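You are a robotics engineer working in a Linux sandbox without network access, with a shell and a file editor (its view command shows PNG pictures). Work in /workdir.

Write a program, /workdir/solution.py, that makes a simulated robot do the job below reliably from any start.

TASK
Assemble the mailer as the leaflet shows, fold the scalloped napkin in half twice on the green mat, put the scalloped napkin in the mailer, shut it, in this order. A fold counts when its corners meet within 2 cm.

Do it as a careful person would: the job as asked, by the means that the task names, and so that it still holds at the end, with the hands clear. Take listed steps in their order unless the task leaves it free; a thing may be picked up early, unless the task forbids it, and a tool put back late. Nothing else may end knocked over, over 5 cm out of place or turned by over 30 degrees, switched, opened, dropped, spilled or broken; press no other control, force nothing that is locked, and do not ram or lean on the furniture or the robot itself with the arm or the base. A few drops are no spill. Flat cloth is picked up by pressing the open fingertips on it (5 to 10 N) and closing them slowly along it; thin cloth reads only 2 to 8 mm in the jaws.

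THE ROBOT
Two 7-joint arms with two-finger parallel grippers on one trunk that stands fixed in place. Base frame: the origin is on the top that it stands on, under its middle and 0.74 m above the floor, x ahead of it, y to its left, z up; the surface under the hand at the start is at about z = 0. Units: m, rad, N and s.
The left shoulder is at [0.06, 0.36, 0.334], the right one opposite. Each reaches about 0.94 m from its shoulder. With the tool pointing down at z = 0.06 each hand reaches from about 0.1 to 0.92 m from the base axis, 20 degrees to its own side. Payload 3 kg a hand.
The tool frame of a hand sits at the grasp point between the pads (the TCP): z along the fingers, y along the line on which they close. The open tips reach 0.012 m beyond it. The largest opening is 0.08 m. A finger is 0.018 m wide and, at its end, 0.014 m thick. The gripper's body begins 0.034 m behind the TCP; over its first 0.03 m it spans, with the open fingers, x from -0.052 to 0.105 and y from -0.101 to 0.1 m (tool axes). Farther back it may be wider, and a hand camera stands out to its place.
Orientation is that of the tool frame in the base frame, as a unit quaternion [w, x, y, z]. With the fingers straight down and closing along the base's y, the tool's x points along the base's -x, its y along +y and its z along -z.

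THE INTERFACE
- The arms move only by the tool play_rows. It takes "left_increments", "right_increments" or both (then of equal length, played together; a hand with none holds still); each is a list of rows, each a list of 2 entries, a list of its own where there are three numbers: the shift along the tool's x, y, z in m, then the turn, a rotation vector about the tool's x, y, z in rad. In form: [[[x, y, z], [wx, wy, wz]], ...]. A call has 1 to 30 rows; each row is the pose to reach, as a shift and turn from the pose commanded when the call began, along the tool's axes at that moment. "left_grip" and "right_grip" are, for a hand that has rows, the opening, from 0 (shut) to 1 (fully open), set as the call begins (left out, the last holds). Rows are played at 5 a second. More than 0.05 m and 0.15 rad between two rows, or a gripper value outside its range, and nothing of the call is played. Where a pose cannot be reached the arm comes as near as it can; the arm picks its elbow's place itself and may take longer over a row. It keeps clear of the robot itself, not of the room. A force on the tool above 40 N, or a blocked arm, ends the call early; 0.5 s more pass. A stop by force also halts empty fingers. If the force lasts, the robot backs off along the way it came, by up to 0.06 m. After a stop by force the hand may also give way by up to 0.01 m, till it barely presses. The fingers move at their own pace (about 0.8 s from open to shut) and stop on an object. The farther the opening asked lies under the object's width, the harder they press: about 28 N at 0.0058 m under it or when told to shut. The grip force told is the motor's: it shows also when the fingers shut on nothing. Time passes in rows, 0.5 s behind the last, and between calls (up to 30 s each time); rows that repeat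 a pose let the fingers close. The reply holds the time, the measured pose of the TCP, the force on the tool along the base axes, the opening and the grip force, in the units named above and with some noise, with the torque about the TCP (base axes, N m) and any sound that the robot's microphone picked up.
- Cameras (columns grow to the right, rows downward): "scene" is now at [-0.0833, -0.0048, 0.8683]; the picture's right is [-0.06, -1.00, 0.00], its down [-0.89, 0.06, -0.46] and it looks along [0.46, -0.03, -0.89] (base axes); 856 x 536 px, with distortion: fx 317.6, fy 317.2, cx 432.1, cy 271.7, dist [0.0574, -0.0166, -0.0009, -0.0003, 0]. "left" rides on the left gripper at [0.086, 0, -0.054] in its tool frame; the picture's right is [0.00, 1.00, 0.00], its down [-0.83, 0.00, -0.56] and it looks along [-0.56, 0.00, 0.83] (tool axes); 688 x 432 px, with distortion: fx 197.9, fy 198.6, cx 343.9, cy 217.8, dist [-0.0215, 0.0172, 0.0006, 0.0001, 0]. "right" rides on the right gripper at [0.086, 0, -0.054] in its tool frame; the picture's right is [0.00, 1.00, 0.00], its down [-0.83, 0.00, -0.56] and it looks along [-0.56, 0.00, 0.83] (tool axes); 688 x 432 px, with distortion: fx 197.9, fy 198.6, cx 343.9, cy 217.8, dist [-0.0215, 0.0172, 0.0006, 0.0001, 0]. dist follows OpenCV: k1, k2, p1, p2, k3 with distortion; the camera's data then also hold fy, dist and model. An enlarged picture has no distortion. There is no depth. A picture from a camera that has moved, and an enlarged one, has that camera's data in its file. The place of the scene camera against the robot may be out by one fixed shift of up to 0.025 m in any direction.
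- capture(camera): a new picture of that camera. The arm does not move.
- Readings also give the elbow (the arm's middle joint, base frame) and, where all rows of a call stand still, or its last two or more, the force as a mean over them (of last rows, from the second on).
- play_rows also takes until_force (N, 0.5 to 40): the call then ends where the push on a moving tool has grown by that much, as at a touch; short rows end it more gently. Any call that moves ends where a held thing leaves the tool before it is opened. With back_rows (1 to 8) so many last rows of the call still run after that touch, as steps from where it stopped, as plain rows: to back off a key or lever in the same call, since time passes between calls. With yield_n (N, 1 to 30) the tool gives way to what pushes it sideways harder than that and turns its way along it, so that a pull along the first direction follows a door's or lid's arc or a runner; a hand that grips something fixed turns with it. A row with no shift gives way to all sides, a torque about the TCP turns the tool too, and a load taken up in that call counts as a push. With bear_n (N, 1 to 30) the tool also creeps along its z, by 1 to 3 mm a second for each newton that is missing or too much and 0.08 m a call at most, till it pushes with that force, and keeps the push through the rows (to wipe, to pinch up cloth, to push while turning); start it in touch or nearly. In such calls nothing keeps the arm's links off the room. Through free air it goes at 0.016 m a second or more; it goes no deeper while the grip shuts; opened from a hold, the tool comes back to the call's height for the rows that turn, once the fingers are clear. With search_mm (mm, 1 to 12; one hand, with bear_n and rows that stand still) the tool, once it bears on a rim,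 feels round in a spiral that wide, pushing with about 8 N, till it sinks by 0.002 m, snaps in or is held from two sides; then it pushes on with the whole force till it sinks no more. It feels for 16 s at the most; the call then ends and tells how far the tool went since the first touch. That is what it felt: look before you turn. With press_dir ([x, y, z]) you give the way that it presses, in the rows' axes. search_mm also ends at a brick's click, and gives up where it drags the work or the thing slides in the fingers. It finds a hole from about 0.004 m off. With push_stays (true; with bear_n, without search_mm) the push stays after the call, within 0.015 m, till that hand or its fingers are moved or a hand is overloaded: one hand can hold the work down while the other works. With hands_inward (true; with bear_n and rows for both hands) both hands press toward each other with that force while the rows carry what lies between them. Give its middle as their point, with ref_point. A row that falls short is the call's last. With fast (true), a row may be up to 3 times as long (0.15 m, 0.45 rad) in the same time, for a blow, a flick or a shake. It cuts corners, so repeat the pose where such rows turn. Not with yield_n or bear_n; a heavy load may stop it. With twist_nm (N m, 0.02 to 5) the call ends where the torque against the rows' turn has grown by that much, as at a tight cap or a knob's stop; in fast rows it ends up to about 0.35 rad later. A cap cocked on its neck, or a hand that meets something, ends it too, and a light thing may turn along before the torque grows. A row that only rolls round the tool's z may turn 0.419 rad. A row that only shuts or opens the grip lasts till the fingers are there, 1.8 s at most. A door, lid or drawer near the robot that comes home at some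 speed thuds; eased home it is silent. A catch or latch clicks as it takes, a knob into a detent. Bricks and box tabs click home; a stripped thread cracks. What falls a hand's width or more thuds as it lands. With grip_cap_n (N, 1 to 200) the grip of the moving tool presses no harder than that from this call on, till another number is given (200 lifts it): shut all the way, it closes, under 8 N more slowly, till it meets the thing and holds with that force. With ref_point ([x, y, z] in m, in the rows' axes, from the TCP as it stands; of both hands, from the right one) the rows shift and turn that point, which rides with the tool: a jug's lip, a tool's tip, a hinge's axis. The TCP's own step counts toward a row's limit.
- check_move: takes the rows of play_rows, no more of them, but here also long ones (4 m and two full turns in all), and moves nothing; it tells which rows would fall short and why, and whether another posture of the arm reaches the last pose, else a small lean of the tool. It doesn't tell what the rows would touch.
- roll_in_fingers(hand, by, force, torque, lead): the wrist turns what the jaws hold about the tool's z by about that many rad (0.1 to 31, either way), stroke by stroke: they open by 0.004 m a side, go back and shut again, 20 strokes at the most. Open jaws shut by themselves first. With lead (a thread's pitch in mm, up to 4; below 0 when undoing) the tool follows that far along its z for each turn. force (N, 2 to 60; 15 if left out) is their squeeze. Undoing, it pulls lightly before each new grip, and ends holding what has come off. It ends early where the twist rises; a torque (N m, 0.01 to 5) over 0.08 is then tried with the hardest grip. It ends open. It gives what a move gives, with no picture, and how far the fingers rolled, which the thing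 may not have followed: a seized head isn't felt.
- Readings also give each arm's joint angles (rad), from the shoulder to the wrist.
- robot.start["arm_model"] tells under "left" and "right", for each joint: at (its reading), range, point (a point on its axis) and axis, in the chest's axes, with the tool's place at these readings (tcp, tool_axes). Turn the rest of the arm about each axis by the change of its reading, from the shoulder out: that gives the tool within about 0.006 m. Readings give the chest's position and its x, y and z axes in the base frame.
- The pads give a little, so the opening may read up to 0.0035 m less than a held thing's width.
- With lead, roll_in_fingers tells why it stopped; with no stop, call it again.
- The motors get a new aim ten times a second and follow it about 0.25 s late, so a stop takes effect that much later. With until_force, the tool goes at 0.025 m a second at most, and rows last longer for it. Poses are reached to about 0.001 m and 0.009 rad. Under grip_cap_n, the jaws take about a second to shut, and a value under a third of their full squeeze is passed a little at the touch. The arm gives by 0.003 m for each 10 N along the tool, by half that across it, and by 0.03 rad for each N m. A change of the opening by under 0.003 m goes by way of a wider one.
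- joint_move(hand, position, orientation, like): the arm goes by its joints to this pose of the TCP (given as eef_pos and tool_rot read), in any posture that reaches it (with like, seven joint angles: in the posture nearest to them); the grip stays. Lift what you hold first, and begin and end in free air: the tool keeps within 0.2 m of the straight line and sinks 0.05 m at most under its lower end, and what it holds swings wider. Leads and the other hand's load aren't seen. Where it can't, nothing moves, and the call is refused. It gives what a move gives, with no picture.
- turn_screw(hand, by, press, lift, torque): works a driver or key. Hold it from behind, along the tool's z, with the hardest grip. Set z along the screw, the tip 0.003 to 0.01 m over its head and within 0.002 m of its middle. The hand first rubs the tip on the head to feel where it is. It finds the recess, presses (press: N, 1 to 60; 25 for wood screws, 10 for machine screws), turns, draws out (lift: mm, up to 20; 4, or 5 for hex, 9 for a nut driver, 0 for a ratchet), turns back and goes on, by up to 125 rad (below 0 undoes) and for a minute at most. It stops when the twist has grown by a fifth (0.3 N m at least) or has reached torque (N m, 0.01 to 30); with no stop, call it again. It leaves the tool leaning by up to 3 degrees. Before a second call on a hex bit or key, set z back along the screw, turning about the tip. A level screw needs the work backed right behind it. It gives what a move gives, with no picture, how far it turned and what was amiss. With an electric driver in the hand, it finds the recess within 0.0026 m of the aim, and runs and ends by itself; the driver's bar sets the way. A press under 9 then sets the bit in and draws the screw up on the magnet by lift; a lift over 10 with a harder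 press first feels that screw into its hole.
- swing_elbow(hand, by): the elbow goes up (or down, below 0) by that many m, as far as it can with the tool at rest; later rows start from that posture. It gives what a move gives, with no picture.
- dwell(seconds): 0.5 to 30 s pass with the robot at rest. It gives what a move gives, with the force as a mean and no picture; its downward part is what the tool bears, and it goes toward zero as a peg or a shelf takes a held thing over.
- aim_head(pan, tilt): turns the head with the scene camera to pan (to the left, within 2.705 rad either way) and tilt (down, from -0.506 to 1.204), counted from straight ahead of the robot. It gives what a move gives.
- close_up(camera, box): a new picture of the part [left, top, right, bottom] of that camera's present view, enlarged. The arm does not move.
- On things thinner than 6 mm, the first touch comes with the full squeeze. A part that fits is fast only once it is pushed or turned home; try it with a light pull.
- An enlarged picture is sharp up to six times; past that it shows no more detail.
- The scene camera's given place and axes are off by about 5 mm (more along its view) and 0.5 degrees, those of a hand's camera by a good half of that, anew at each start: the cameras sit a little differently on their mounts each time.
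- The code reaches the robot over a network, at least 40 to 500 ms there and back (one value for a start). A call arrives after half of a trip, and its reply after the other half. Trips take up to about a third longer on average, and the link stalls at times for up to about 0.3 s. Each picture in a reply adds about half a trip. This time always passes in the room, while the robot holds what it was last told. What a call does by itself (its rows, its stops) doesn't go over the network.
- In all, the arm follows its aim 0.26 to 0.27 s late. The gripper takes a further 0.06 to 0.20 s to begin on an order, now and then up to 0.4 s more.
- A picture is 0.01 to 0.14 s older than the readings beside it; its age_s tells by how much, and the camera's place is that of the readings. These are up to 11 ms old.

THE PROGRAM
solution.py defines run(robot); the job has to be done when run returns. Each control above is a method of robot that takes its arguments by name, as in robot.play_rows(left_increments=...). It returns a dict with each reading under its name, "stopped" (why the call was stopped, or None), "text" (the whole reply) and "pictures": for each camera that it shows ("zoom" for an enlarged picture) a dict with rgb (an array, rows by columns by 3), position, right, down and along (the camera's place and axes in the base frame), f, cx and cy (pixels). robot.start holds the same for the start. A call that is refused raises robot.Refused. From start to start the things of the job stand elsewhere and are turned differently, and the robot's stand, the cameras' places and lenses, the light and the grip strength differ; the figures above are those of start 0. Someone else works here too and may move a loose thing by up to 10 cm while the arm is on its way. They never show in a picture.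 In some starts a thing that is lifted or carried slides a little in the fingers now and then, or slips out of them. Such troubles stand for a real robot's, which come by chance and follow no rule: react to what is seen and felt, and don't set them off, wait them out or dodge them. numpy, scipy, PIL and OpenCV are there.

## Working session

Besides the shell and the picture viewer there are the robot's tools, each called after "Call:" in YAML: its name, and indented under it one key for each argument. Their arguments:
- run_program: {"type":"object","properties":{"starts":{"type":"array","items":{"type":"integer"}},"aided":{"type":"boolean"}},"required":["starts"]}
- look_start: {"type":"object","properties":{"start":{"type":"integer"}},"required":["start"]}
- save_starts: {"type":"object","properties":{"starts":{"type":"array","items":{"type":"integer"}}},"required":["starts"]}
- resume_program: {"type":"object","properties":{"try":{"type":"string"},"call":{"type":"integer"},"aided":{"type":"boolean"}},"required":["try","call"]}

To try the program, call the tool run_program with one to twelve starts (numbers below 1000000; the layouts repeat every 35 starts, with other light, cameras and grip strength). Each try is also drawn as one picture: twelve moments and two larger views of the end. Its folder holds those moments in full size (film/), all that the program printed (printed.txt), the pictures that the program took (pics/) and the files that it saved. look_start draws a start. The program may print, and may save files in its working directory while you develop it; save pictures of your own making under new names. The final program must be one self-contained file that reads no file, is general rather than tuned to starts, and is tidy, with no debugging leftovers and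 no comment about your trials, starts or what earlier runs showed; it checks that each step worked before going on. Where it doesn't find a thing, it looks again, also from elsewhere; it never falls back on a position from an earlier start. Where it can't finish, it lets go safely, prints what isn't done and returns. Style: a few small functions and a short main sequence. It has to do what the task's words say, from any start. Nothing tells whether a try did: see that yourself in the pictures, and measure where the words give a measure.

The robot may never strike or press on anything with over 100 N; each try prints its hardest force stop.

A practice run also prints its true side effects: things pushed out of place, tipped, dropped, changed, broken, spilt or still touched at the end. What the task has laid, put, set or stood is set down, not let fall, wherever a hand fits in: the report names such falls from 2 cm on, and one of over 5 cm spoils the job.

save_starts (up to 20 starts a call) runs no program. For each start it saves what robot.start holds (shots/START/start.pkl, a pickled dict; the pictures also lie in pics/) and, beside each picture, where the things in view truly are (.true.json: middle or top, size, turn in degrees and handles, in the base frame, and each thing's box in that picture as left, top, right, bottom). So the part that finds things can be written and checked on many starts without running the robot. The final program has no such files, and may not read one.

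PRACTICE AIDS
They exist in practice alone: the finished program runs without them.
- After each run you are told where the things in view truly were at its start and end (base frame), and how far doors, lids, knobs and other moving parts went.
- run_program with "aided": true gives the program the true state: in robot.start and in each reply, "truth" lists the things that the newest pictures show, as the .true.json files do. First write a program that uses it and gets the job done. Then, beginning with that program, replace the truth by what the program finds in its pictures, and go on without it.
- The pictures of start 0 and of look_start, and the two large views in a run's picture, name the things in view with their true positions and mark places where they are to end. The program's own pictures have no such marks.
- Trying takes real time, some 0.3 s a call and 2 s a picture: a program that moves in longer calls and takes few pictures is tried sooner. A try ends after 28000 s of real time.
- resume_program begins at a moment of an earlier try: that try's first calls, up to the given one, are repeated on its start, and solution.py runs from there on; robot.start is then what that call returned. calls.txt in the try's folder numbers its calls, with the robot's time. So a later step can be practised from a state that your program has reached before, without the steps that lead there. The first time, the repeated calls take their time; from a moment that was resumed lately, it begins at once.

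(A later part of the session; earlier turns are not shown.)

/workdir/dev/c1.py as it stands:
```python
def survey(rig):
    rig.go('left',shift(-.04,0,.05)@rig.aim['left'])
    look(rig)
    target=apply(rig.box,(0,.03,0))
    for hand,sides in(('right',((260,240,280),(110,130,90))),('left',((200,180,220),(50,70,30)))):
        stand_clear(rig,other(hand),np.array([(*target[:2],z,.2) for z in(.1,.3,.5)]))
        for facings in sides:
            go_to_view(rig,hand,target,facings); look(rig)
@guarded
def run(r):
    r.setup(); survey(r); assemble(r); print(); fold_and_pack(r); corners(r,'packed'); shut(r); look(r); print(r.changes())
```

```bash
cd /workdir && wc -l src/*.py dev/aid.py dev/c1.py dev/n14.py && cat dev/mk.sh && cat src/core.py
```

```text
  350 src/box.py
   66 src/card.py
  203 src/core.py
  146 src/main.py
   83 src/napkin.py
  387 src/plan.py
  302 src/see.py
  121 dev/aid.py
   11 dev/c1.py
   79 dev/n14.py
 1748 total
#!/bin/bash
# usage: mk.sh file...  -> solution.py = sources + aid + files
cd /workdir; cat src/core.py src/card.py src/plan.py src/box.py src/napkin.py $(ls src/see.py 2>/dev/null) src/main.py dev/aid.py "$@" > solution.py
import cv2
import numpy as np
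from scipy.linalg import block_diag
from scipy.spatial.transform import Rotation

HANDS = ('left', 'right')
UP, ACROSS = np.array([0., 0., 1.]), np.array([1., 0., 0.])
TIP = 0.0124          # finger ends beyond the TCP
HALF = 0.0085         # half the width of a finger
THICK = 0.0133        # thickness of a finger end
CARD = 0.003
GIVE = np.array([0.00015, 0.00015, 0.0003])     # how far an arm yields to a newton


class Failed(Exception):
    """A step that could not be completed."""


# ---------------------------------------------------------------- geometry

def vec(*values):
    return np.array(values, float)


def sin(degrees):
    return np.sin(np.radians(degrees))


def cos(degrees):
    return np.cos(np.radians(degrees))


def wrap(degrees):
    return (degrees + 180) % 360 - 180


def heading(v):
    return np.degrees(np.arctan2(v[1], v[0]))


def shift(x=0., y=0., z=0.):
    pose = np.eye(4)
    pose[:3, 3] = x, y, z
    return pose


def spin(axis, degrees, about=(0, 0, 0)):
    pose = np.eye(4)
    pose[:3, :3] = Rotation.from_rotvec(np.radians(degrees) * vec(*axis)).as_matrix()
    pose[:3, 3] = about - pose[:3, :3] @ about
    return pose


def flat(x, y, yaw):
    return shift(x, y) @ spin(UP, yaw)


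def apply(pose, points):
    return np.asarray(points, float) @ pose[:3, :3].T + pose[:3, 3]


def tool(at, facing, lean=0., toward=0., point=(0, 0, 0), nod=0.):
    """Pose of a hand that has `point` (tool axes, from between the finger ends) at `at`.

    `facing` is the direction of its camera side; the wrist leans by `nod` that way and by `lean` to `toward`.
    """
    turn = spin((-sin(toward), cos(toward), 0), lean) @ spin(UP, facing) @ spin((0, 1, 0), nod)
    return shift(*at) @ turn @ np.diag([1., -1, -1, 1]) @ shift(-point[0], -point[1], -point[2] - TIP)


def mirror(pose, side):
    """The same hand pose for the other side of the y axis, when `side` is -1."""
    return np.diag([side, 1, 1, 1.]) @ pose @ np.diag([1, side, 1, 1.])


def between(a, b, t):
    pose = np.eye(4)
    turn = Rotation.from_matrix(a[:3, :3].T @ b[:3, :3]).as_rotvec()
    pose[:3, :3] = a[:3, :3] @ Rotation.from_rotvec(turn * t).as_matrix()
    pose[:3, 3] = a[:3, 3] + t * (b[:3, 3] - a[:3, 3])
    return pose


def gap(a, b):
    turn = Rotation.from_matrix(a[:3, :3].T @ b[:3, :3]).magnitude()
    return np.linalg.norm(a[:3, 3] - b[:3, 3]), turn


# ---------------------------------------------------------------- moving the arms

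class Rig:
    """The robot, with the pose that each hand was last told to take."""

    def __init__(self, robot):
        self.robot = robot
        self.now = robot.start
        self.aim = {hand: self.pose(hand) for hand in HANDS}
        self.swing = {'left': 0., 'right': 0.}
        self.box, self.folds = None, dict.fromkeys(PANELS, 0.)
        self.holder, self.clicked, self.packed, self.keep_off = None, set(), False, 0.

    def call(self, control, **arguments):
        try:
            reply = getattr(self.robot, control)(**arguments)
        except self.robot.Refused as refusal:
            raise Failed('%s was refused: %s' % (control, refusal))
        if 'left_eef_pos' in reply:
            self.now = reply
        return reply

    def pose(self, hand):
        w, x, y, z = self.now[hand + '_tool_rot']
        pose = shift(*self.now[hand + '_eef_pos'])
        pose[:3, :3] = Rotation.from_quat([x, y, z, w]).as_matrix()
        return pose

    def force(self, hand):
        return vec(*self.now[hand + '_ft_force'])

    def width(self, hand):
        return self.now[hand + '_gripper_width']

    def heard(self, sound):
        return any(line.startswith('heard') and sound in line for line in self.now['text'].splitlines())

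    def move(self, paths, speed=0.2, rate=0.7, rest=0, grip=None, folding=(), **options):
        """Lead the hands through their lists of poses together.

        `grip` maps hands to openings, `folding` creases to the angles that the move leaves them at.
        """
        self.folds.update(folding)
        paths = {hand: [self.aim[hand]] + list(path) for hand, path in paths.items()}
        rows = {hand: [] for hand in paths}
        for i in range(max(map(len, paths.values())) - 1):
            legs = {hand: (path[min(i, len(path) - 1)], path[min(i + 1, len(path) - 1)])
                    for hand, path in paths.items()}
            seconds = max(max(far / speed, turn / rate) for far, turn in (gap(*leg) for leg in legs.values()))
            count = max(1, int(np.ceil(5 * seconds - 0.01)))
            for hand, leg in legs.items():
                rows[hand] += [between(*leg, k / count) for k in range(1, count + 1)]
        rows = {hand: poses + poses[-1:] * rest for hand, poses in rows.items()}
        for first in range(0, max(map(len, rows.values())), 30):
            self.play({hand: poses[first:first + 30] for hand, poses in rows.items()}, grip or {}, options)
            grip = None

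    def play(self, rows, grip, options, again=1):
        """Play up to 30 rows; after a jolt that has passed, the hands go on to where they were meant to."""
        arguments = dict(options)
        for hand, poses in rows.items():
            steps = [np.linalg.inv(self.aim[hand]) @ pose for pose in poses]
            arguments[hand + '_increments'] = [
                [step[:3, 3].tolist(), Rotation.from_matrix(step[:3, :3]).as_rotvec().tolist()] for step in steps]
            if hand in grip:
                arguments[hand + '_grip'] = float(np.clip(grip[hand] / 0.08, 0, 1))
        stopped = self.call('play_rows', **arguments)['stopped']
        if not stopped:
            self.aim.update({hand: self.pose(hand) if 'bear_n' in options else poses[-1]
                             for hand, poses in rows.items()})
            return
        count = len(next(iter(rows.values())))
        meant = {hand: rows.get(hand, [self.aim[hand]] * count) for hand in HANDS}
        self.aim = {hand: self.pose(hand) for hand in HANDS}
        if not again:
            raise Failed('a move was stopped: %s' % stopped)
        row = int(np.argmin([sum(np.dot(gap(self.aim[hand], meant[hand][i]), (1, 0.1)) for hand in rows)
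                             for i in range(count)]))
        back = max(gap(self.aim[hand], meant[hand][row])[0] for hand in HANDS)
        steps = np.linspace(0, 1, int(back / 0.006) + 3)[1:]
        self.play({hand: [between(self.aim[hand], meant[hand][row], t) for t in steps] for hand in HANDS}, {}, {}, 0)
        self.play({hand: poses[row:] for hand, poses in rows.items()}, grip, options, 0)

    def settle(self, hand):
        """Take the aim of a hand at rest from its readings, which clears what has crept in."""
        self.aim[hand] = shift(*-GIVE * self.force(hand)) @ self.pose(hand)

    def swing_to(self, hand, goal):
        """Go by the joints to the posture `goal`, or lead the hand along that way if the robot sees none."""
        poses = self.arms[hand].forward(np.linspace(self.now[hand + '_joint angles'], goal, 8)[1:])[0]
        turn = np.roll(Rotation.from_matrix(poses[-1, :3, :3]).as_quat(), 1)
        try:
            reply = self.call('joint_move', hand=hand, position=poses[-1, :3, 3].tolist(), orientation=turn.tolist(),
                              like=goal.tolist())
        except Failed:
            return self.go(hand, *poses, speed=0.15, rate=0.6)
        self.aim[hand] = self.pose(hand)
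        if reply['stopped']:
            raise Failed('a move was stopped: %s' % reply['stopped'])

    def go(self, hand, *poses, grip=None, **options):
        self.move({hand: poses}, grip=None if grip is None else {hand: grip}, **options)

    def set_grip(self, hand, opening, rest=4):
        self.go(hand, self.aim[hand], grip=opening, rest=rest)

    def grasp(self, hand, what):
        self.set_grip(hand, 0)
        if not 0.001 < self.width(hand) < 0.008:
            raise Failed('the %s hand did not get hold of %s' % (hand, what))

    def press(self, hand, touching, newtons):
        """From just above, come down to the pose `touching` and keep a push there."""
        self.go(hand, shift(z=0.004) @ touching, speed=0.08)
        self.go(hand, shift(z=-0.0005 * newtons) @ touching, speed=0.01, rest=1)
```

```bash
cd /workdir && cat dev/n14.py && cat src/napkin.py
```

```text
def touch(rig,hand,spot,newtons):
    rig.go(hand,shift(z=.003)@spot,speed=.05,rest=2); rig.settle(hand); free=rig.force(hand)[2]; z=.0005
    for n in range(7):
        rig.go(hand,shift(z=z)@spot,speed=.01,rest=2); push=rig.force(hand)[2]-free
        if push>.8*newtons: break
        z-=np.clip((newtons-push)*.0003,.0005,.0012)
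    print('F%.0f T%.2f t%.1f'%(push,vec(*rig.now[hand+'_torque'])@rig.pose(hand)[:3,0],np.degrees(np.arcsin(rig.pose(hand)[2,1]))),end=' ')
def gather(rig,hand,spot,opening,newtons,slide,steps):
    rig.go(hand,shift(z=.008)@spot,grip=opening,speed=.05,grip_cap_n=200); side=slide*opening/2*spot[:3,1]
    try: touch(rig,hand,spot,newtons); low=rig.aim[hand]
    except Failed: print('S',end=' '); low=shift(z=-.001)@spot
    if steps:
        for t in np.linspace(0,1,int(opening/steps)+1)[1:]:
            try: rig.play({hand:[shift(*t*side+UP*.0008*((1-t)*opening<.012))@low]*2},{hand:max(.001,(1-t)*opening)},{},0)
            except Failed: print('s%.0f'%(1000*(1-t)*opening),end=' ')
    else:
        try: rig.play({hand:[low]*8},{hand:0},{'grip_cap_n':14},0)
        except Failed:
            print('s',end=' ')
            try: rig.play({hand:[shift(z=-.0004)@rig.aim[hand]]*4},{hand:0},{},0)
            except Failed: print('s2',end=' ')
    end=shift(*side)@spot
    rig.go(hand,shift(z=.002)@end,shift(z=.005)@end,speed=.03,rest=2,grip=0,grip_cap_n=200)
    print('w%.1f'%(1000*rig.width(hand)),end=' | '); return rig.width(hand)
def pinch(rig,hand,spot,opening,newtons=4,slide=0,steps=0):
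    for attempt in range(4):
        if .0005<gather(rig,hand,spot,opening,newtons,slide,steps)<.012: return
    raise Failed('pinch')
def hang(r,spots,way,L):
    r.move({h:[shift(*(a*way+z*UP))@p for a,z in[(0,.03),(.3*L,.8*L),(L+.01,L+.03)]] for h,p in spots.items()},speed=.1,rest=4)
def away(r,h):
    travel(r,h,tool((.42,r.mat[1]-.40,.2),190) if h=='right' else tool((.36,r.mat[1]+.33,.25),150))
def flip(r,h,A,B,d,tilt,sym,inset=.05):
    span=np.linalg.norm((B-A)[:2]); F=flat(*A[:2],heading(B-A))@shift(y=-inset); w=d+.005+.008*sym
    for attempt in range(3):
        spot=F@tool((d,0,.0044),270,tilt,180,(0,-w/2,0)); x0=d-w/2*sym
        if not attempt: travel(r,h,shift(z=.02)@spot,w)
        if .0024<gather(r,h,spot,w,6,-1.*(not sym),.006)<.005 or MOCK: break
        r.go(h,F@tool((x0-.008,0,.008),270),grip=.024,rest=3); r.go(h,shift(z=.03)@r.aim[h]); r.call('close_up',camera=h,box=[224,195,464,355])
        d,tilt,sym=.04,1.3,0; w=.046
    else: return away(r,h)
    if sym:
        B=corners(r,'slid')[[1,2]].mean(0); span=np.linalg.norm((B-A)[:2]); F=flat(*A[:2],heading(B-A))@shift(y=-inset)
    short=d+.002
    P=lambda along,z,lean=0,f=270:F@tool((along,0,z+THICK*sin(lean)),f,lean,0)
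    r.go(h,*[P(x0+t*(span-short-x0),CLOTH*(1+t)+z,lean) for t,z,lean in((0,.009,0),(.06,.025,0),(.25,.048,6),(.5,.056,16),(.75,.044,26),(.92,.02,30),(1,.002,30))],speed=.08,rest=1)
    e=span-short
    r.go(h,P(e+.008,.012,20),P(e+.016,.012,5),grip=.04,rest=3,speed=.03,rate=.4)
    r.go(h,shift(z=.035)@r.aim[h],speed=.06); print(); corners(r,'rel')
    G=F@shift(y=inset-.012); Q=lambda along,z:G@tool((along,0,z),270)
    r.go(h,Q(span-.055,.035),grip=0); r.go(h,Q(span-.055,.0095),Q(span-.03,.0085),Q(span-.004,.008),Q(span-.004,.0045),speed=.04,rest=4); r.go(h,Q(span-.004,.03),speed=.05)
    away(r,h)
@guarded
def run(r):
    try: trial(r)
    finally: r.call('aim_head',pan=0,tilt=-.5); r.snap()
def trial(r):
    r.setup(); key=min(VAR,key=lambda k:abs(k-heading(r.box[:,0])%360))
    d,tilt,sym,carry=V=VAR[key]; h=HANDS[key not in(70,181,87,216,118,137)]; print('variant',V,h)
    nap=see_open_napkin(r); far,left=nap[:3,0],nap[:3,1]; L=.105
    spots={hand:nap@tool((0,.085*side,CLOTH),90*side,nod=15,point=(HALF,0,0)) for hand,side in(('right',-1),('left',1))}
    for k,p in spots.items(): travel(r,k,shift(z=.02)@p,.024)
    for k,p in spots.items(): pinch(r,k,p,.024)
    hang(r,spots,far,L); lay(r,spots,far,L); print()
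    away(r,other(h))
    away(r,h); C=corners(r,'half')
    if np.linalg.norm(C[0]-C[3])>.04: return
    A,B=C[[0,3]].mean(0),C[[1,2]].mean(0); A[1]=C[[0,3],1].max()
    flip(r,h,A,B,d/1000,tilt,sym)
    C=corners(r,'quarter')
    if np.linalg.norm(C[:,None]-C,axis=2).max()>.06: return
    F=flat(*C[[1,2]].mean(0)[:2],0); at,w,slide=carry
    p=F@tool((-.05,at/1000,.0055),180); travel(r,'right',shift(z=.02)@p,w/1000); pinch(r,'right',p,w/1000,5,slide,.006)
    p=shift(y=slide*w/2000)@p
    r.go('right',shift(z=.02)@p,shift(0,-.03,.085)@p,shift(0,-.1,.15)@p,speed=.1,rest=2); print(); corners(r,'up'); lay(r,{'right':shift(y=-.02,z=.003)@p},vec(0,-1,0),.095)
    away(r,'right'); corners(r,'laid')
_a,_b,_c=(110,44,0),(116,30,0),(120,30,-1)
VAR={133:(34,0,1,_a),114:(34,0,1,_b),70:(34,0,1,_c),82:(34,1.3,0,_a),204:(34,1.3,0,_b),181:(34,1.3,0,_c),
     84:(42,1.1,0,_a),118:(42,1.1,0,_b),87:(42,1.1,0,_c),120:(34,0,0,_a),137:(34,0,0,_b),216:(34,0,0,_c)}


# ---------------------------------------------------------------- the napkin

CLOTH = 0.004         # height of its top on the mat
QUARTER = 0.1225      # side of the napkin when folded twice


def pinch(rig, hand, spot, opening, firm=True):
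    """Press the open fingers on the cloth at `spot` and close them along it."""
    for attempt in range(5):
        rig.go(hand, shift(z=0.004) @ spot, shift(z=0.0005) @ spot, speed=0.05, grip=opening, rest=1)
        try:
            if firm and attempt < 2:
                for grip in ({}, {hand: 0.001}):
                    rig.play({hand: [rig.aim[hand]] * 4}, grip, {'bear_n': 6}, again=0)
                rig.go(hand, shift(z=0.003) @ spot, rest=1)
            else:
                rig.play({hand: [shift(z=z / 1000) @ spot for z in (-2, -2, -2, 3, 8)]}, {hand: 0.001}, {}, again=0)
        except Failed:
            pass
        rig.go(hand, shift(z=0.008) @ spot, rest=1)
        if 0.0013 < rig.width(hand) < 0.0045:
            return
    raise Failed('the napkin could not be pinched')


def lay(rig, spots, way, length, opening=0.014):
    """Let hanging cloth down along `way` from where the hands end, at `spots`, and leave it."""
    rig.move({hand: [shift(*(length + 0.01) * (1 - sin(t)) * way + ((length - 0.003) * cos(t) + 0.003) * UP) @ spot
                     for t in range(0, 91, 15)] for hand, spot in spots.items()}, speed=0.06, rest=1)
    rig.move({hand: [shift(*0.003 * UP - opening / 2 * way) @ rig.aim[hand]] for hand in spots},
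             grip=dict.fromkeys(spots, opening), rest=3)
    rig.move({hand: [shift(z=0.05) @ rig.aim[hand]] for hand in spots}, speed=0.06)


def fold_by_ridge(rig, napkin, opening=0.028, length=0.105):
    """Lift the open napkin by its middle line, so that the halves hang together, and lay it down."""
    spots = {hand: napkin @ tool((0, 0.085 * side, CLOTH), 90 * side, nod=15, point=(HALF, 0, 0))
             for hand, side in (('right', -1), ('left', 1))}
    for hand, spot in spots.items():
        travel(rig, hand, shift(z=0.02) @ spot, opening)
    for hand, spot in spots.items():
        pinch(rig, hand, spot, opening, hand == 'right')
    far = napkin[:3, 0]
    rig.move({hand: [shift(*out * far + z * UP) @ spot
                     for out, z in ((0, 0.03), (0.3 * length, 0.8 * length), (length + 0.01, length + 0.03))]
              for hand, spot in spots.items()}, speed=0.1, rest=4)
    lay(rig, spots, far, length)


def fold_over(rig, start, end, inset=0.055, opening=0.044, short=0.04):
    """Take the left end of the halved napkin over, so that its corners at `start` meet those at `end`."""
    span = np.linalg.norm(end - start)
    frame = flat(*start[:2], heading(end - start)) @ shift(y=-inset)

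    def hand(along, z, lean=0):
        return frame @ tool((along, 0, z + THICK * sin(lean)), 270, lean, 0)
    travel(rig, 'left', hand(0.009, 0.024), opening)
    pinch(rig, 'left', hand(0.009, CLOTH), opening)
    rig.go('left', *[hand(0.009 + t * (span - short - 0.009), CLOTH * (1 + t) + z, lean) for t, z, lean in (
        (0, .009, 0), (.06, .027, 0), (.25, .052, 4), (.5, .06, 12), (.75, .045, 20), (.92, .018, 20), (1, 0, 20))],
        speed=0.08, rest=1)
    rig.go('left', hand(span - short + 0.01, 0.013), grip=0.04, rest=2)
    rig.go('left', *[hand(span - short + by, z) for by, z in ((.055, .013), *[(.06, .0055)] * 3, (.06, .013))],
           speed=0.04)
    rig.go('left', shift(z=0.03) @ rig.aim['left'], speed=0.06)


def pick_napkin(rig, quarter, opening=0.044):
    """Lift the folded napkin by its second fold; `quarter` has its origin at the loose corners."""
    spot = quarter @ tool((-0.055, 0.11, CLOTH), 180)
    travel(rig, 'right', shift(z=0.02) @ spot, opening)
    pinch(rig, 'right', spot, opening)
    rig.go('right', shift(*0.15 * UP - 0.1 * quarter[:3, 1]) @ spot, speed=0.1, rest=2)


def lay_in_box(rig, side, nod=8, length=0.095):
    spot = rig.box @ tool((-0.052 * side, -0.008, 0.012), 270, nod=nod)
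    way = side * rig.box[:3, 0]
    travel(rig, 'right', shift(*(length + 0.01) * way + 0.19 * UP) @ spot)
    lay(rig, {'right': spot}, way, length - 0.006)
    rig.go('right', shift(*0.06 * UP - 0.04 * rig.box[:3, 1]) @ rig.aim['right'])
```

```bash
cd /workdir && cat src/card.py src/plan.py
```

```text
# ---------------------------------------------------------------- the mailer
# Mailer frame: origin on the table under the middle of the base, x to its right, y to its lid.

WALL_Y = 0.0865       # front and back creases
WALL = 0.0475         # height of the front wall
LID_REACH = 0.2575    # from the back crease to the edge of the tuck


def both_halves(half):
    return half + [(-x, y) for x, y in half[::-1]]


def card_panels():
    """Panel name: parent, a point of its crease, the way it runs from there, flat outline."""
    panels = {
        'base': (None, (0, 0), (1, 0), both_halves([(.098, -.0865), (.098, .0865)])),
        'front': ('base', (0, -.0865), (0, -1), both_halves([(.095, -.0865), (.095, -.134), (.0105, -.134),
                                                            (.0074, -.1266), (.001, -.1235)])[::-1]),
        'back': ('base', (0, .0865), (0, 1), both_halves([(.095, .0865), (.095, .1346)])),
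        'lid': ('back', (0, .1346), (0, 1), both_halves([(.087, .1346), (.087, .3043)])),
        'tuck': ('lid', (0, .3043), (0, 1), both_halves([(.082, .3043), (.082, .322), (.079, .333),
                                                        (.071, .341), (.06, .344)]))}
    ear = [(.095, .0885), (.173, .0895), (.177, .094), (.177, .116), (.152, .128), (.095, .132)]
    sided = {
        'front ear': ('front', .095, [(x, -y) for x, y in ear]),
        'back ear': ('back', .095, ear),
        'outer': ('base', .098, [(.098, -.0865), (.1463, -.0865), (.1463, .0865), (.098, .0865)]),
        'top': ('outer', .1463, [(.1463, -.083), (.153, -.083), (.153, .083), (.1463, .083)]),
        'inner': ('top', .153, [(.153, -.083), (.1985, -.0805), (.1985, -.062), (.2015, -.06), (.2015, -.032),
                                (.1985, -.03), (.1985, .03), (.2015, .032), (.2015, .06), (.1985, .062),
                                (.1985, .0805), (.153, .083)]),
        'wing': ('lid', .087, [(.087, .135), (.096, .139), (.1085, .157), (.1197, .185), (.1255, .208),
                               (.1255, .283), (.087, .296)])}
    for side in (1, -1):
        for name, (parent, crease, outline) in sided.items():
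            panels[name, side] = (parent if parent in panels else (parent, side), (side * crease, 0), (side, 0),
                                  [(side * x, y) for x, y in outline])
    return panels


PANELS = card_panels()


def panel_poses(box, folds):
    """Where each panel has been taken from its flat place, with the creases at the angles `folds`."""
    poses = {None: box}
    for name, (parent, crease, way, _) in PANELS.items():
        poses[name] = poses[parent] @ spin((way[1], -way[0], 0), folds.get(name, 0), (*crease, CARD / 2))
    return poses


def card_points(box, folds, above=-1.):
    """Points spread over the card, leaving out those lower than `above`."""
    points = []
    for name, pose in panel_poses(box, folds).items():
        if name:
            rim = np.array(PANELS[name][3])
            rim = np.concatenate([np.linspace(a, b, int(np.linalg.norm(b - a) / 0.03) + 1, endpoint=False)
                                  for a, b in zip(rim, np.roll(rim, -1, 0))])
            spread = np.concatenate([rim, (rim[::2] + rim.mean(0)) / 2, [rim.mean(0)]])
            points.append(apply(pose, np.c_[spread, np.full(len(spread), CARD / 2)]))
    points = np.concatenate(points)
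    points = points[points[:, 2] > above]
    return points[np.unique(np.round(points / 0.012), axis=0, return_index=True)[1]]


# ---------------------------------------------------------------- reach and clearance

BACK_WALL, SIDE_WALL = 0.38, 0.83     # from the middle of the mat
MAT = 0.158                           # half its size
CLEAR, AMPLE = 0.03, 0.04             # room to spare that will do, and past which more is no better
GRIPS = [('left', -1), ('right', 1), ('left', 1), ('right', -1)]     # hand and end of the front wall
STRETCHED = 0.467                     # elbow angle of an arm at its full length


class Arm:
    """Kinematics of one arm, for many postures at once."""

    def __init__(self, start, hand):
        model, chest = start['arm_model'][hand], vec(*start['chest position'])
        self.side = 1 if hand == 'left' else -1
        self.zero = vec(*model['at'])
        self.low, self.high = np.transpose(model['range'])
        self.points = model['point'] + chest
        self.axes = model['axis'] / np.linalg.norm(model['axis'], axis=1, keepdims=True)
        self.tool = shift(*(model['tcp'] + chest))
        self.tool[:3, :3] = Rotation.from_matrix(np.transpose(model['tool_axes'])).as_matrix()
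        self.inward = -self.side * np.sign(self.forward(np.array([[0, 0, 0, 1.5, 0, 1.5, 0]]))[2][5, 0, 1])

    def forward(self, q):
        """Tool poses, and a point and the direction of every joint axis."""
        pose, points, axes = np.tile(np.eye(4), (len(q), 1, 1)), [], []
        for point, axis, angle in zip(self.points, self.axes, (q - self.zero).T):
            points.append(pose[:, :3] @ np.r_[point, 1])
            axes.append(pose[:, :3, :3] @ axis)
            joint = np.tile(np.eye(4), (len(q), 1, 1))
            joint[:, :3, :3] = Rotation.from_rotvec(np.outer(angle, axis)).as_matrix()
            joint[:, :3, 3] = point - joint[:, :3, :3] @ point
            pose = pose @ joint
        return pose @ self.tool, np.array(points), np.array(axes)

    def solve(self, q, goals, rounds=4, swing=None):
        """Postures near `q` that reach the goals, and by how much they miss them.

        `swing` asks for an elbow that far out of the upright plane through shoulder and wrist.
        """
        low, high = self.low + 0.02, self.high - 0.02
        for left in range(rounds, -1, -1):
            pose, points, axes = self.forward(q)
            turn = Rotation.from_matrix(goals[:, :3, :3] @ pose[:, :3, :3].transpose(0, 2, 1)).as_rotvec()
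            error = np.c_[goals[:, :3, 3] - pose[:, :3, 3], 0.3 * turn]
            if not left:
                return q, np.linalg.norm(error, axis=1)
            slope = np.concatenate([np.cross(axes, pose[:, :3, 3] - points), 0.3 * axes], 2).transpose(1, 2, 0)
            eased = (slope * np.clip(np.minimum(q - low, high - q) / 0.3, 0.02, 1)[:, None]).transpose(0, 2, 1)
            inverse = eased @ np.linalg.inv(slope @ eased + 1e-4 * np.eye(6))
            drift = 0.3 * (np.maximum(0, 0.5 - q + low) - np.maximum(0, 0.5 - high + q))
            if swing is not None:
                out = np.cross(UP, points[5] - points[0]) * self.side
                out /= np.linalg.norm(out, axis=1, keepdims=True)
                lever = (np.cross(axes[:3], points[3] - points[:3]) * out).sum(2).T
                drift[:, :3] += 10 * lever * (swing - ((points[3] - points[0]) * out).sum(1))[:, None]
            step = (inverse @ error[..., None] + (left > 2) * (np.eye(7) - inverse @ slope) @ drift[..., None])[..., 0]
            q = np.clip(q + step / np.maximum(1, abs(step).max(1, keepdims=True) / 0.3), low, high)

    def reach(self, goals, swing=0.):
        """Elbow-up postures for the goals, found afresh."""
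        wrist = goals[:, :3, 3] - 0.2 * goals[:, :3, 2] - self.points[0]
        q = np.tile([0, 0.3, 0, 2.2, 0, 0.64, 0], (len(goals), 1))
        q[:, 0] = np.arctan2(wrist[:, 1], wrist[:, 0]) * np.sign(self.axes[0, 2])
        pose, _, axes = self.forward(q)
        roll = np.radians(facing_of(goals) - facing_of(pose)) * np.sign(axes[6, :, 2])
        middle = (self.low[6] + self.high[6]) / 2
        q[:, 6] = (roll - middle + np.pi) % (2 * np.pi) - np.pi + middle
        return self.solve(np.clip(q, self.low + 0.05, self.high - 0.05), goals, 14, swing)[0]

    def balls(self, q):
        """The arm as balls (x, y, z, radius): 4 column, 4 upper arm, 13 forearm, 15 hand, 2 fingers."""
        pose, p, a = self.forward(q)
        bulge = p[5] + 0.075 * self.inward * a[5]

        def hand(x, y, z):
            return pose[:, :3] @ (x, y, z, 1)
        links = [(p[0] - 0.22 * UP, p[0], .085, 4), (p[1], p[2], .075, 4),
                 (p[3] - .055 * a[3], p[3] + .055 * a[3], .065, 2), (bulge + .4 * (p[3] - p[5]), bulge, .05, 3),
                 (p[3], p[4], .065, 6), (p[5] - .03 * a[5], p[5] + .03 * a[5], .06, 2),
                 (hand(0, 0, -.25), hand(0, 0, -.12), .052, 4), (hand(.085, 0, -.068),) * 2 + (.022, 1),
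                 (hand(-.02, -.075, -.061), hand(-.02, .075, -.061), .027, 5),
                 (hand(.01, -.075, -.061), hand(.01, .075, -.061), .027, 5),
                 (hand(0, -.04, 0), hand(0, .04, 0), .012, 2)]
        return np.stack([np.c_[start + t * (end - start), np.full(len(q), radius)]
                         for start, end, radius, count in links for t in np.linspace(0, 1, count)], 1)


def facing_of(poses):
    """Direction of the camera side of hands, as it would be if they stood upright."""
    x, z = poses[..., :3, 0], poses[..., :3, 2]
    x = x - x[..., 2:] * (z - UP) / (z[..., 2:] - 1)
    return np.degrees(np.arctan2(x[..., 1], x[..., 0]))


def as_balls(points):
    return np.concatenate([points, np.zeros(points.shape[:-1] + (1,))], -1)


def seen_from(places, balls):
    return np.concatenate([(balls[..., :3] - places[:, None, :3, 3]) @ places[:, :3, :3], balls[..., 3:]], -1)


def apart(a, b):
    """Least gap between two sets of balls, for each of many cases."""
    centres = a[..., :, None, :3].astype('f4') - b[..., None, :, :3].astype('f4')
    gaps = np.sqrt(np.einsum('...i,...i', centres, centres)) - a[..., :, None, 3] - b[..., None, :, 3]
    return gaps.min((-1, -2), initial=1.)


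def room_gap(rig, balls):
    x, y, z, radius = np.moveaxis(balls, -1, 0)
    front, end = rig.leaflet
    leaflet = np.linalg.norm(np.maximum(0, [0.93 * (front + 0.4 * z - x), end - y, z - 0.265]), axis=0) + 0.01
    return (np.min([rig.mat[0] + BACK_WALL - x, y - rig.mat[1] + SIDE_WALL - 0.015, leaflet], 0) - radius).min(-1)


def arm_gap(rig, hand, q):
    """How much an arm in the postures `q` has to spare, and its balls."""
    arm = rig.arms[hand]
    balls = arm.balls(q)
    pole = np.hypot(balls[:, 8:, 0] + 0.05, balls[:, 8:, 1]) - balls[:, 8:, 3] - 0.02
    bend = q[:, 3] - STRETCHED
    return np.min([0.4 * np.minimum(q - arm.low, arm.high - q).min(1) - 0.01, 0.09 * bend * abs(bend) + 0.014,
                   apart(balls[:, 19:], balls[:, :5]), room_gap(rig, balls[:, 8:]), pole.min(1)], 0), balls


def posture(rig, hand):
    return np.array([rig.now[hand + '_joint angles']])


def other(hand):
    return HANDS[hand == 'left']


def raised(arm, q, pose, heights=(0.07, 0.12, 0.18, 0.25, 0.32)):
    """Postures with the hand lifted from `pose` to each of the heights."""
    found = []
    for height in heights:
        q = arm.solve(q, (shift(z=max(0., height - pose[2, 3])) @ pose)[None], 6)[0]
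        found.append(q[0])
    return found


def best_route(rig, hand, goal):
    """Postures on the way up, across and down to `goal` that keep clear of things; and the room to spare."""
    arm, start = rig.arms[hand], posture(rig, hand)
    end = arm.reach(goal[None], rig.swing[hand])
    ups, downs = raised(arm, start, rig.aim[hand]), raised(arm, end, goal)
    middles = np.array([(up + down) / 2 for up in ups for down in downs])
    poses = arm.forward(middles)[0]
    detours = [arm.solve(middles, shift(*by) @ poses, 6, rig.swing[hand])[0]
               for by in ((0, 0, .1), (.12, 0, 0), (-.12, 0, 0), (0, .12, 0), (0, -.12, 0))]
    routes = np.array([(start[0], ups[i // len(downs)], middle, downs[i % len(downs)], end[0])
                       for some in [middles] + detours for i, middle in enumerate(some)])
    card = as_balls(card_points(rig.box, rig.folds, 0.02))
    neighbour = rig.arms[other(hand)].balls(posture(rig, other(hand)))[0]
    spare, walls, tips = np.ones(len(routes)), np.ones(len(routes)), []
    for leg, count in enumerate((2, 8, 8, 3)):
        for t in np.linspace(0, 1, count + 1)[:-1] + 0.5 / count:
            room, balls = arm_gap(rig, hand, (1 - t) * routes[:, leg] + t * routes[:, leg + 1])
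            near = apart(balls[:, 8:] if leg in (1, 2) else balls[:, 8:-12], card) + 0.01
            low = balls[:, -12:, 2].min(1) - 0.02 if leg in (1, 2) else room
            spare = np.min([spare, room, near, low, apart(balls[:, 8:], neighbour) + 0.01], 0)
            walls = np.minimum(walls, room_gap(rig, balls[:, 8:]) + 0.01 * (leg == 0))
            tips.append(balls[:, -1, :3])
    effort = np.linalg.norm(np.diff(tips, axis=0), axis=2).sum(0) + 0.2 * (np.arange(len(routes)) >= len(middles))
    best = np.argmin(effort + 30 * np.maximum(0, CLEAR - spare) + 100 * np.maximum(0, 0.01 - walls))
    if walls[best] < 0 or spare[best] < -0.04:
        raise Failed('the %s hand has no clear way' % hand)
    return routes[best, [1, 3] if best < len(middles) else [1, 2, 3]], spare[best]


def travel(rig, hand, goal, grip=None):
    if isinstance(rig, Rehearsal):
        return rig.jump(hand, goal)
    far, turn = gap(shift(z=goal[2, 3] - rig.aim[hand][2, 3]) @ rig.aim[hand], goal)
    if far < 0.03 and turn < 0.2:
        return rig.go(hand, shift(z=max(0., rig.aim[hand][2, 3] - goal[2, 3])) @ goal, goal, grip=grip, speed=0.12)
    postures, rig.spare = best_route(rig, hand, goal)
    rise = max(0., rig.arms[hand].forward(postures)[0][0, 2, 3] - rig.aim[hand][2, 3])
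    if rise > 0.01 or grip is not None and abs(grip - rig.width(hand)) > 0.005:
        rig.go(hand, shift(z=rise) @ rig.aim[hand], grip=grip)
    for q in postures[1:]:
        rig.swing_to(hand, q)
    rig.go(hand, goal, grip=grip)


class Rehearsal(Rig):
    """Stands in for the robot and notes the poses that a step asks for, in the mailer's frame."""

    def __init__(self, rig):
        self.box, self.folds, self.packed = np.eye(4), dict(rig.folds), rig.packed
        self.aim, self.moments, self.holder, self.clicked = {}, [], None, set()
        self.margin = 0.

    def call(self, control, **arguments):
        pass

    def settle(self, hand):
        pass

    def width(self, hand):
        return CARD

    def force(self, hand):
        return np.zeros(3)

    def heard(self, sound):
        return True

    def jump(self, hand, goal):
        self.aim[hand] = goal
        self.moments.append((hand, goal, True, dict(self.folds)))

    def move(self, paths, folding=(), **options):
        before = dict(self.folds)
        if 'bear_n' in options:     # the robot does not steer its elbows in such calls
            self.margin = 0.008
        for hand, path in paths.items():
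            for part, pose in enumerate(path, 1):
                for name in folding:
                    self.folds[name] = np.interp(part, (0, len(path)), (before.get(name, 0), folding[name]))
                far, turn = gap(pose, [moment[1] for moment in self.moments if moment[0] == hand][-1])
                if far > 0.04 or turn > 0.3:
                    self.moments.append((hand, pose, False, dict(self.folds)))
            self.aim[hand] = path[-1]


def card_gap(rig, places, folds):
    """How far the card stays from the mat, the room and the right arm's foot, at each of `places`."""
    points = as_balls(card_points(np.eye(4), folds) @ places[:, :3, :3].transpose(0, 2, 1) + places[:, None, :3, 3])
    x, y, z = points[..., 0], points[..., 1], points[..., 2]
    mat = np.maximum(np.maximum(abs(x - rig.mat[0]), abs(y - rig.mat[1])) - MAT - rig.keep_off, z - 0.01)
    mat = np.minimum(mat + CLEAR, 4 * mat + 0.014)
    foot = np.where(z > 0.01, np.maximum(x - 0.15, abs(y + 0.36) - 0.09) + 0.015, x + 0.1)
    return np.minimum(np.minimum(mat, foot).min(1), room_gap(rig, points) + 0.01)


def arms_gap(left, right):
    """How much there is to spare between the arms; their forearms do not go quite where they are expected."""
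    return np.min([apart(left[:, 8:], right[:, :19]) - 0.005, apart(left[:, 8:19], right[:, 19:]),
                   apart(left[:, 19:], right[:, 19:]) + 0.025], 0)


def step_gap(rig, step, places):
    """How much there is to spare when `step` is done with the mailer at each of `places`."""
    trial = Rehearsal(rig)
    step(trial)
    spare, q, balls = {'card': card_gap(rig, places, rig.folds)}, {}, {}

    def note(kind, room):
        spare[kind] = np.minimum(spare.get(kind, 1), room)
    for hand, pose, afresh, folds in trial.moments:
        arm, goals = rig.arms[hand], places @ pose
        q[hand], miss = arm.solve(arm.reach(goals, rig.swing[hand]) if afresh else q[hand], goals, 5)
        room, balls[hand] = arm_gap(rig, hand, q[hand])
        note(hand, np.where(miss > 0.004, -miss, room))
        links = np.concatenate([some[:, 8:21] for some in balls.values()], 1)
        note('lid', apart(seen_from(places, links), as_balls(card_points(np.eye(4), folds, 0.1))) + 0.01)
        if len(balls) == 2:
            note('arms', arms_gap(balls['left'], balls['right']) - trial.margin)
    return AMPLE - np.linalg.norm(np.maximum(0, AMPLE - np.array(list(spare.values()))), axis=0)


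def card_clearance(rig, paths, folds):
    """`card_gap` along paths that all begin where the mailer is; what is tight there already does not count."""
    room = np.array([card_gap(rig, path, folds) for path in paths])
    return np.maximum(room, room - min(room[0, 0] - 0.025, 0)) + 0.005


def slide_gap(rig, grip, paths):
    """How much an arm has to spare while it takes the mailer by `grip` along each of the `paths`."""
    trial = Rehearsal(rig)
    take_front_wall(trial, *grip)
    hand, arm, lid = grip[0], rig.arms[grip[0]], as_balls(card_points(np.eye(4), trial.folds, 0.1))
    q = posture(rig, hand) if grip == rig.holder else arm.reach((rig.box @ trial.held)[None], rig.swing[hand])
    q, spare = np.tile(q, (len(paths), 1)), 1
    for places in paths.swapaxes(0, 1):
        q, miss = arm.solve(q, places @ trial.held, 5)
        room, balls = arm_gap(rig, hand, q)
        spare = np.minimum(spare, np.minimum(np.where(miss > 0.004, -miss, room + 0.01),
                                             apart(seen_from(places, balls[:, 8:21]), lid) + 0.025))
    return spare


def bowed_path(start, end, bow):
    return [shift(*4 * t * (1 - t) * vec(*bow)) @ between(start, end, t) for t in np.linspace(0, 1, 13)]


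def best_place(rig, ways, yaws):
    """Which of the `ways` of doing a step has most room, and where the mailer should stand for it.

    Returns the way, the grip on the front wall that takes the mailer there (None if it may stay) and its path.
    """
    here = [step_gap(rig, way, rig.box[None])[0] for way in ways]
    rig.spare = max(here),
    if max(here) < CLEAR:
        places = np.array([flat(x, rig.mat[1] - y, yaw) for x in np.arange(0.28, 0.56, 0.03)
                           for y in np.arange(0.29, 0.58, 0.03) for yaw in yaws])
        places = places[card_gap(rig, places, rig.folds) > 0.015]
        spare = np.array([step_gap(rig, way, places) for way in ways])
        worth = spare.max(0) - [np.dot(gap(rig.box, place), (0.02, 0.004)) for place in places]
        options = [(i, share, bow) for i in np.argsort(-worth)[:20] if spare[:, i].max() > max(here) + 0.006
                   for share in (1, 0.6, 0.3)[:1 if max(here) > 0 else 3]
                   for bow in ((0, 0), (0, -.05), (.06, -.06), (-.06, -.06), (0, -.12))]
        if options:
            paths = np.array([bowed_path(rig.box, between(rig.box, places[i], share), bow) for i, share, bow in options])
            card = card_clearance(rig, paths, {**rig.folds, 'front': 85}).min(1)
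            room = np.minimum([slide_gap(rig, grip, paths) for grip in GRIPS], card)
            score = np.minimum(0.3 * np.minimum(room, AMPLE), 3 * room - 0.054) + np.array([[0.002 * (grip == rig.holder)] for grip in GRIPS]) + [
                worth[i] - 0.008 * (share < 1) - 0.02 * (1 - share) - 0.02 * np.linalg.norm(bow)
                for i, share, bow in options]
            grip, option = np.unravel_index(np.argmax(score), score.shape)
            if room[grip, option] > min(max(here), 0.02):
                rig.spare += spare[:, options[option][0]].max(), room[grip, option]
                return ways[spare[:, options[option][0]].argmax()], GRIPS[grip], list(paths[option, 1:])
    if max(here) < -0.02:
        raise Failed('there is no room for the hands')
    return ways[np.argmax(here)], None, []


def best_carry(rig, goals):
    """The grip on the flat blank, and its path, that get nearest to one of the places `goals`."""
    paths = np.array([bowed_path(rig.box, goal, bow)
                      for goal in goals for bow in ((0, 0), (0, -.05), (.05, -.03), (.1, -.03))])
    grips = edge_grips()
    room = np.tile(card_clearance(rig, paths, rig.folds), (len(grips), 1))
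    q, balls = {}, {}
    for i in range(paths.shape[1]):
        for hand, arm in rig.arms.items():
            poses = np.concatenate([paths[:, i] @ grip[hand] for grip in grips])
            q[hand], miss = arm.solve(q[hand] if i else arm.reach(poses), poses, 5)
            spare, balls[hand] = arm_gap(rig, hand, q[hand])
            off_mat = abs(poses[:, :2, 3] - rig.mat).max(1) - MAT - 0.005
            room[:, i] = np.min([room[:, i], np.where(miss > 0.004, -miss, spare), off_mat], 0)
        room[:, i] = np.minimum(room[:, i], arms_gap(balls['left'], balls['right']))
    room = np.minimum.accumulate(np.minimum(room, AMPLE), 1).reshape(len(grips), len(paths), -1)
    to_go = np.array([[min(np.dot(gap(place, goal), (1, 0.2)) for goal in goals) for place in path] for path in paths])
    worth = np.minimum(room, 10 * room - 0.22) - 0.5 * (to_go + 0.03 * (to_go > 0.001))
    grip, path, end = np.unravel_index(np.argmax(worth[..., 2:]), worth[..., 2:].shape)
    rig.spare = room[grip, path, end + 2]
    return grips[grip], list(paths[path, 1:end + 3])


def swept(rig, step):
    """The hand that begins `step`, and the room that it and the card take up till the other hand joins in."""
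    trial = Rehearsal(rig)
    step(trial)
    first, balls = trial.moments[0][0], []
    arm = rig.arms[first]
    for hand, pose, afresh, folds in trial.moments:
        if hand != first:
            break
        goal = (rig.box @ pose)[None]
        q = arm.solve(arm.reach(goal, rig.swing[hand]) if afresh else q, goal, 5)[0]
        balls += [arm.balls(q)[0, 8:], as_balls(card_points(rig.box, folds, 0.06))]
        if afresh:
            balls.append(arm.balls(arm.solve(q, shift(z=0.1) @ goal, 5)[0])[0, 8:])
    return first, np.concatenate(balls)


def stand_clear(rig, hand, balls):
    """Take a hand to a resting place, unless it is well away from `balls` already."""
    arm, y = rig.arms[hand], rig.mat[1]
    if apart(arm.balls(posture(rig, hand))[0, 8:], balls) > 0.05:
        return
    if hand == 'left':
        rests = [tool((x, y + by, z), 150) for x, by, z in ((.33, -.03, .2), (.33, .1, .2), (.38, .28, .3))]
    else:
        rests = [tool((x, max(y - by, -0.62), z), 190) for z in (.3, .42, .54) for by in (.55, .66) for x in (.42, .52, .33)]
    room, arms = arm_gap(rig, hand, arm.reach(np.array(rests), rig.swing[hand]))
    travel(rig, hand, rests[np.argmax(np.min([room + 0.025, apart(arms[:, 8:], balls), 0.065 + 0 * room], 0))])


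def go_to_view(rig, hand, target, facings):
    """Take a hand to where its camera has a good view of `target`."""
    arm, neighbour = rig.arms[hand], rig.arms[other(hand)].balls(posture(rig, other(hand)))[0]
    offsets = np.array([(x, y, z) for x in (0, .07, .14, -.07) for y in (0, .1, -.1) for z in (.22, .3, .38)])
    poses = np.array([tool(vec(*target[:2], 0) + offset, facing) for facing in facings for offset in offsets])
    q, miss = arm.solve(arm.reach(poses), poses)
    room, balls = arm_gap(rig, hand, q)
    card = as_balls(card_points(rig.box, rig.folds, 0.02))
    room = np.min([room, apart(balls[:, 8:], card), apart(balls[:, 8:], neighbour), 0.04 - 20 * miss], 0)
    travel(rig, hand, poses[np.argmax(20 * room - np.tile(np.linalg.norm(offsets, axis=1), len(facings)))])
```

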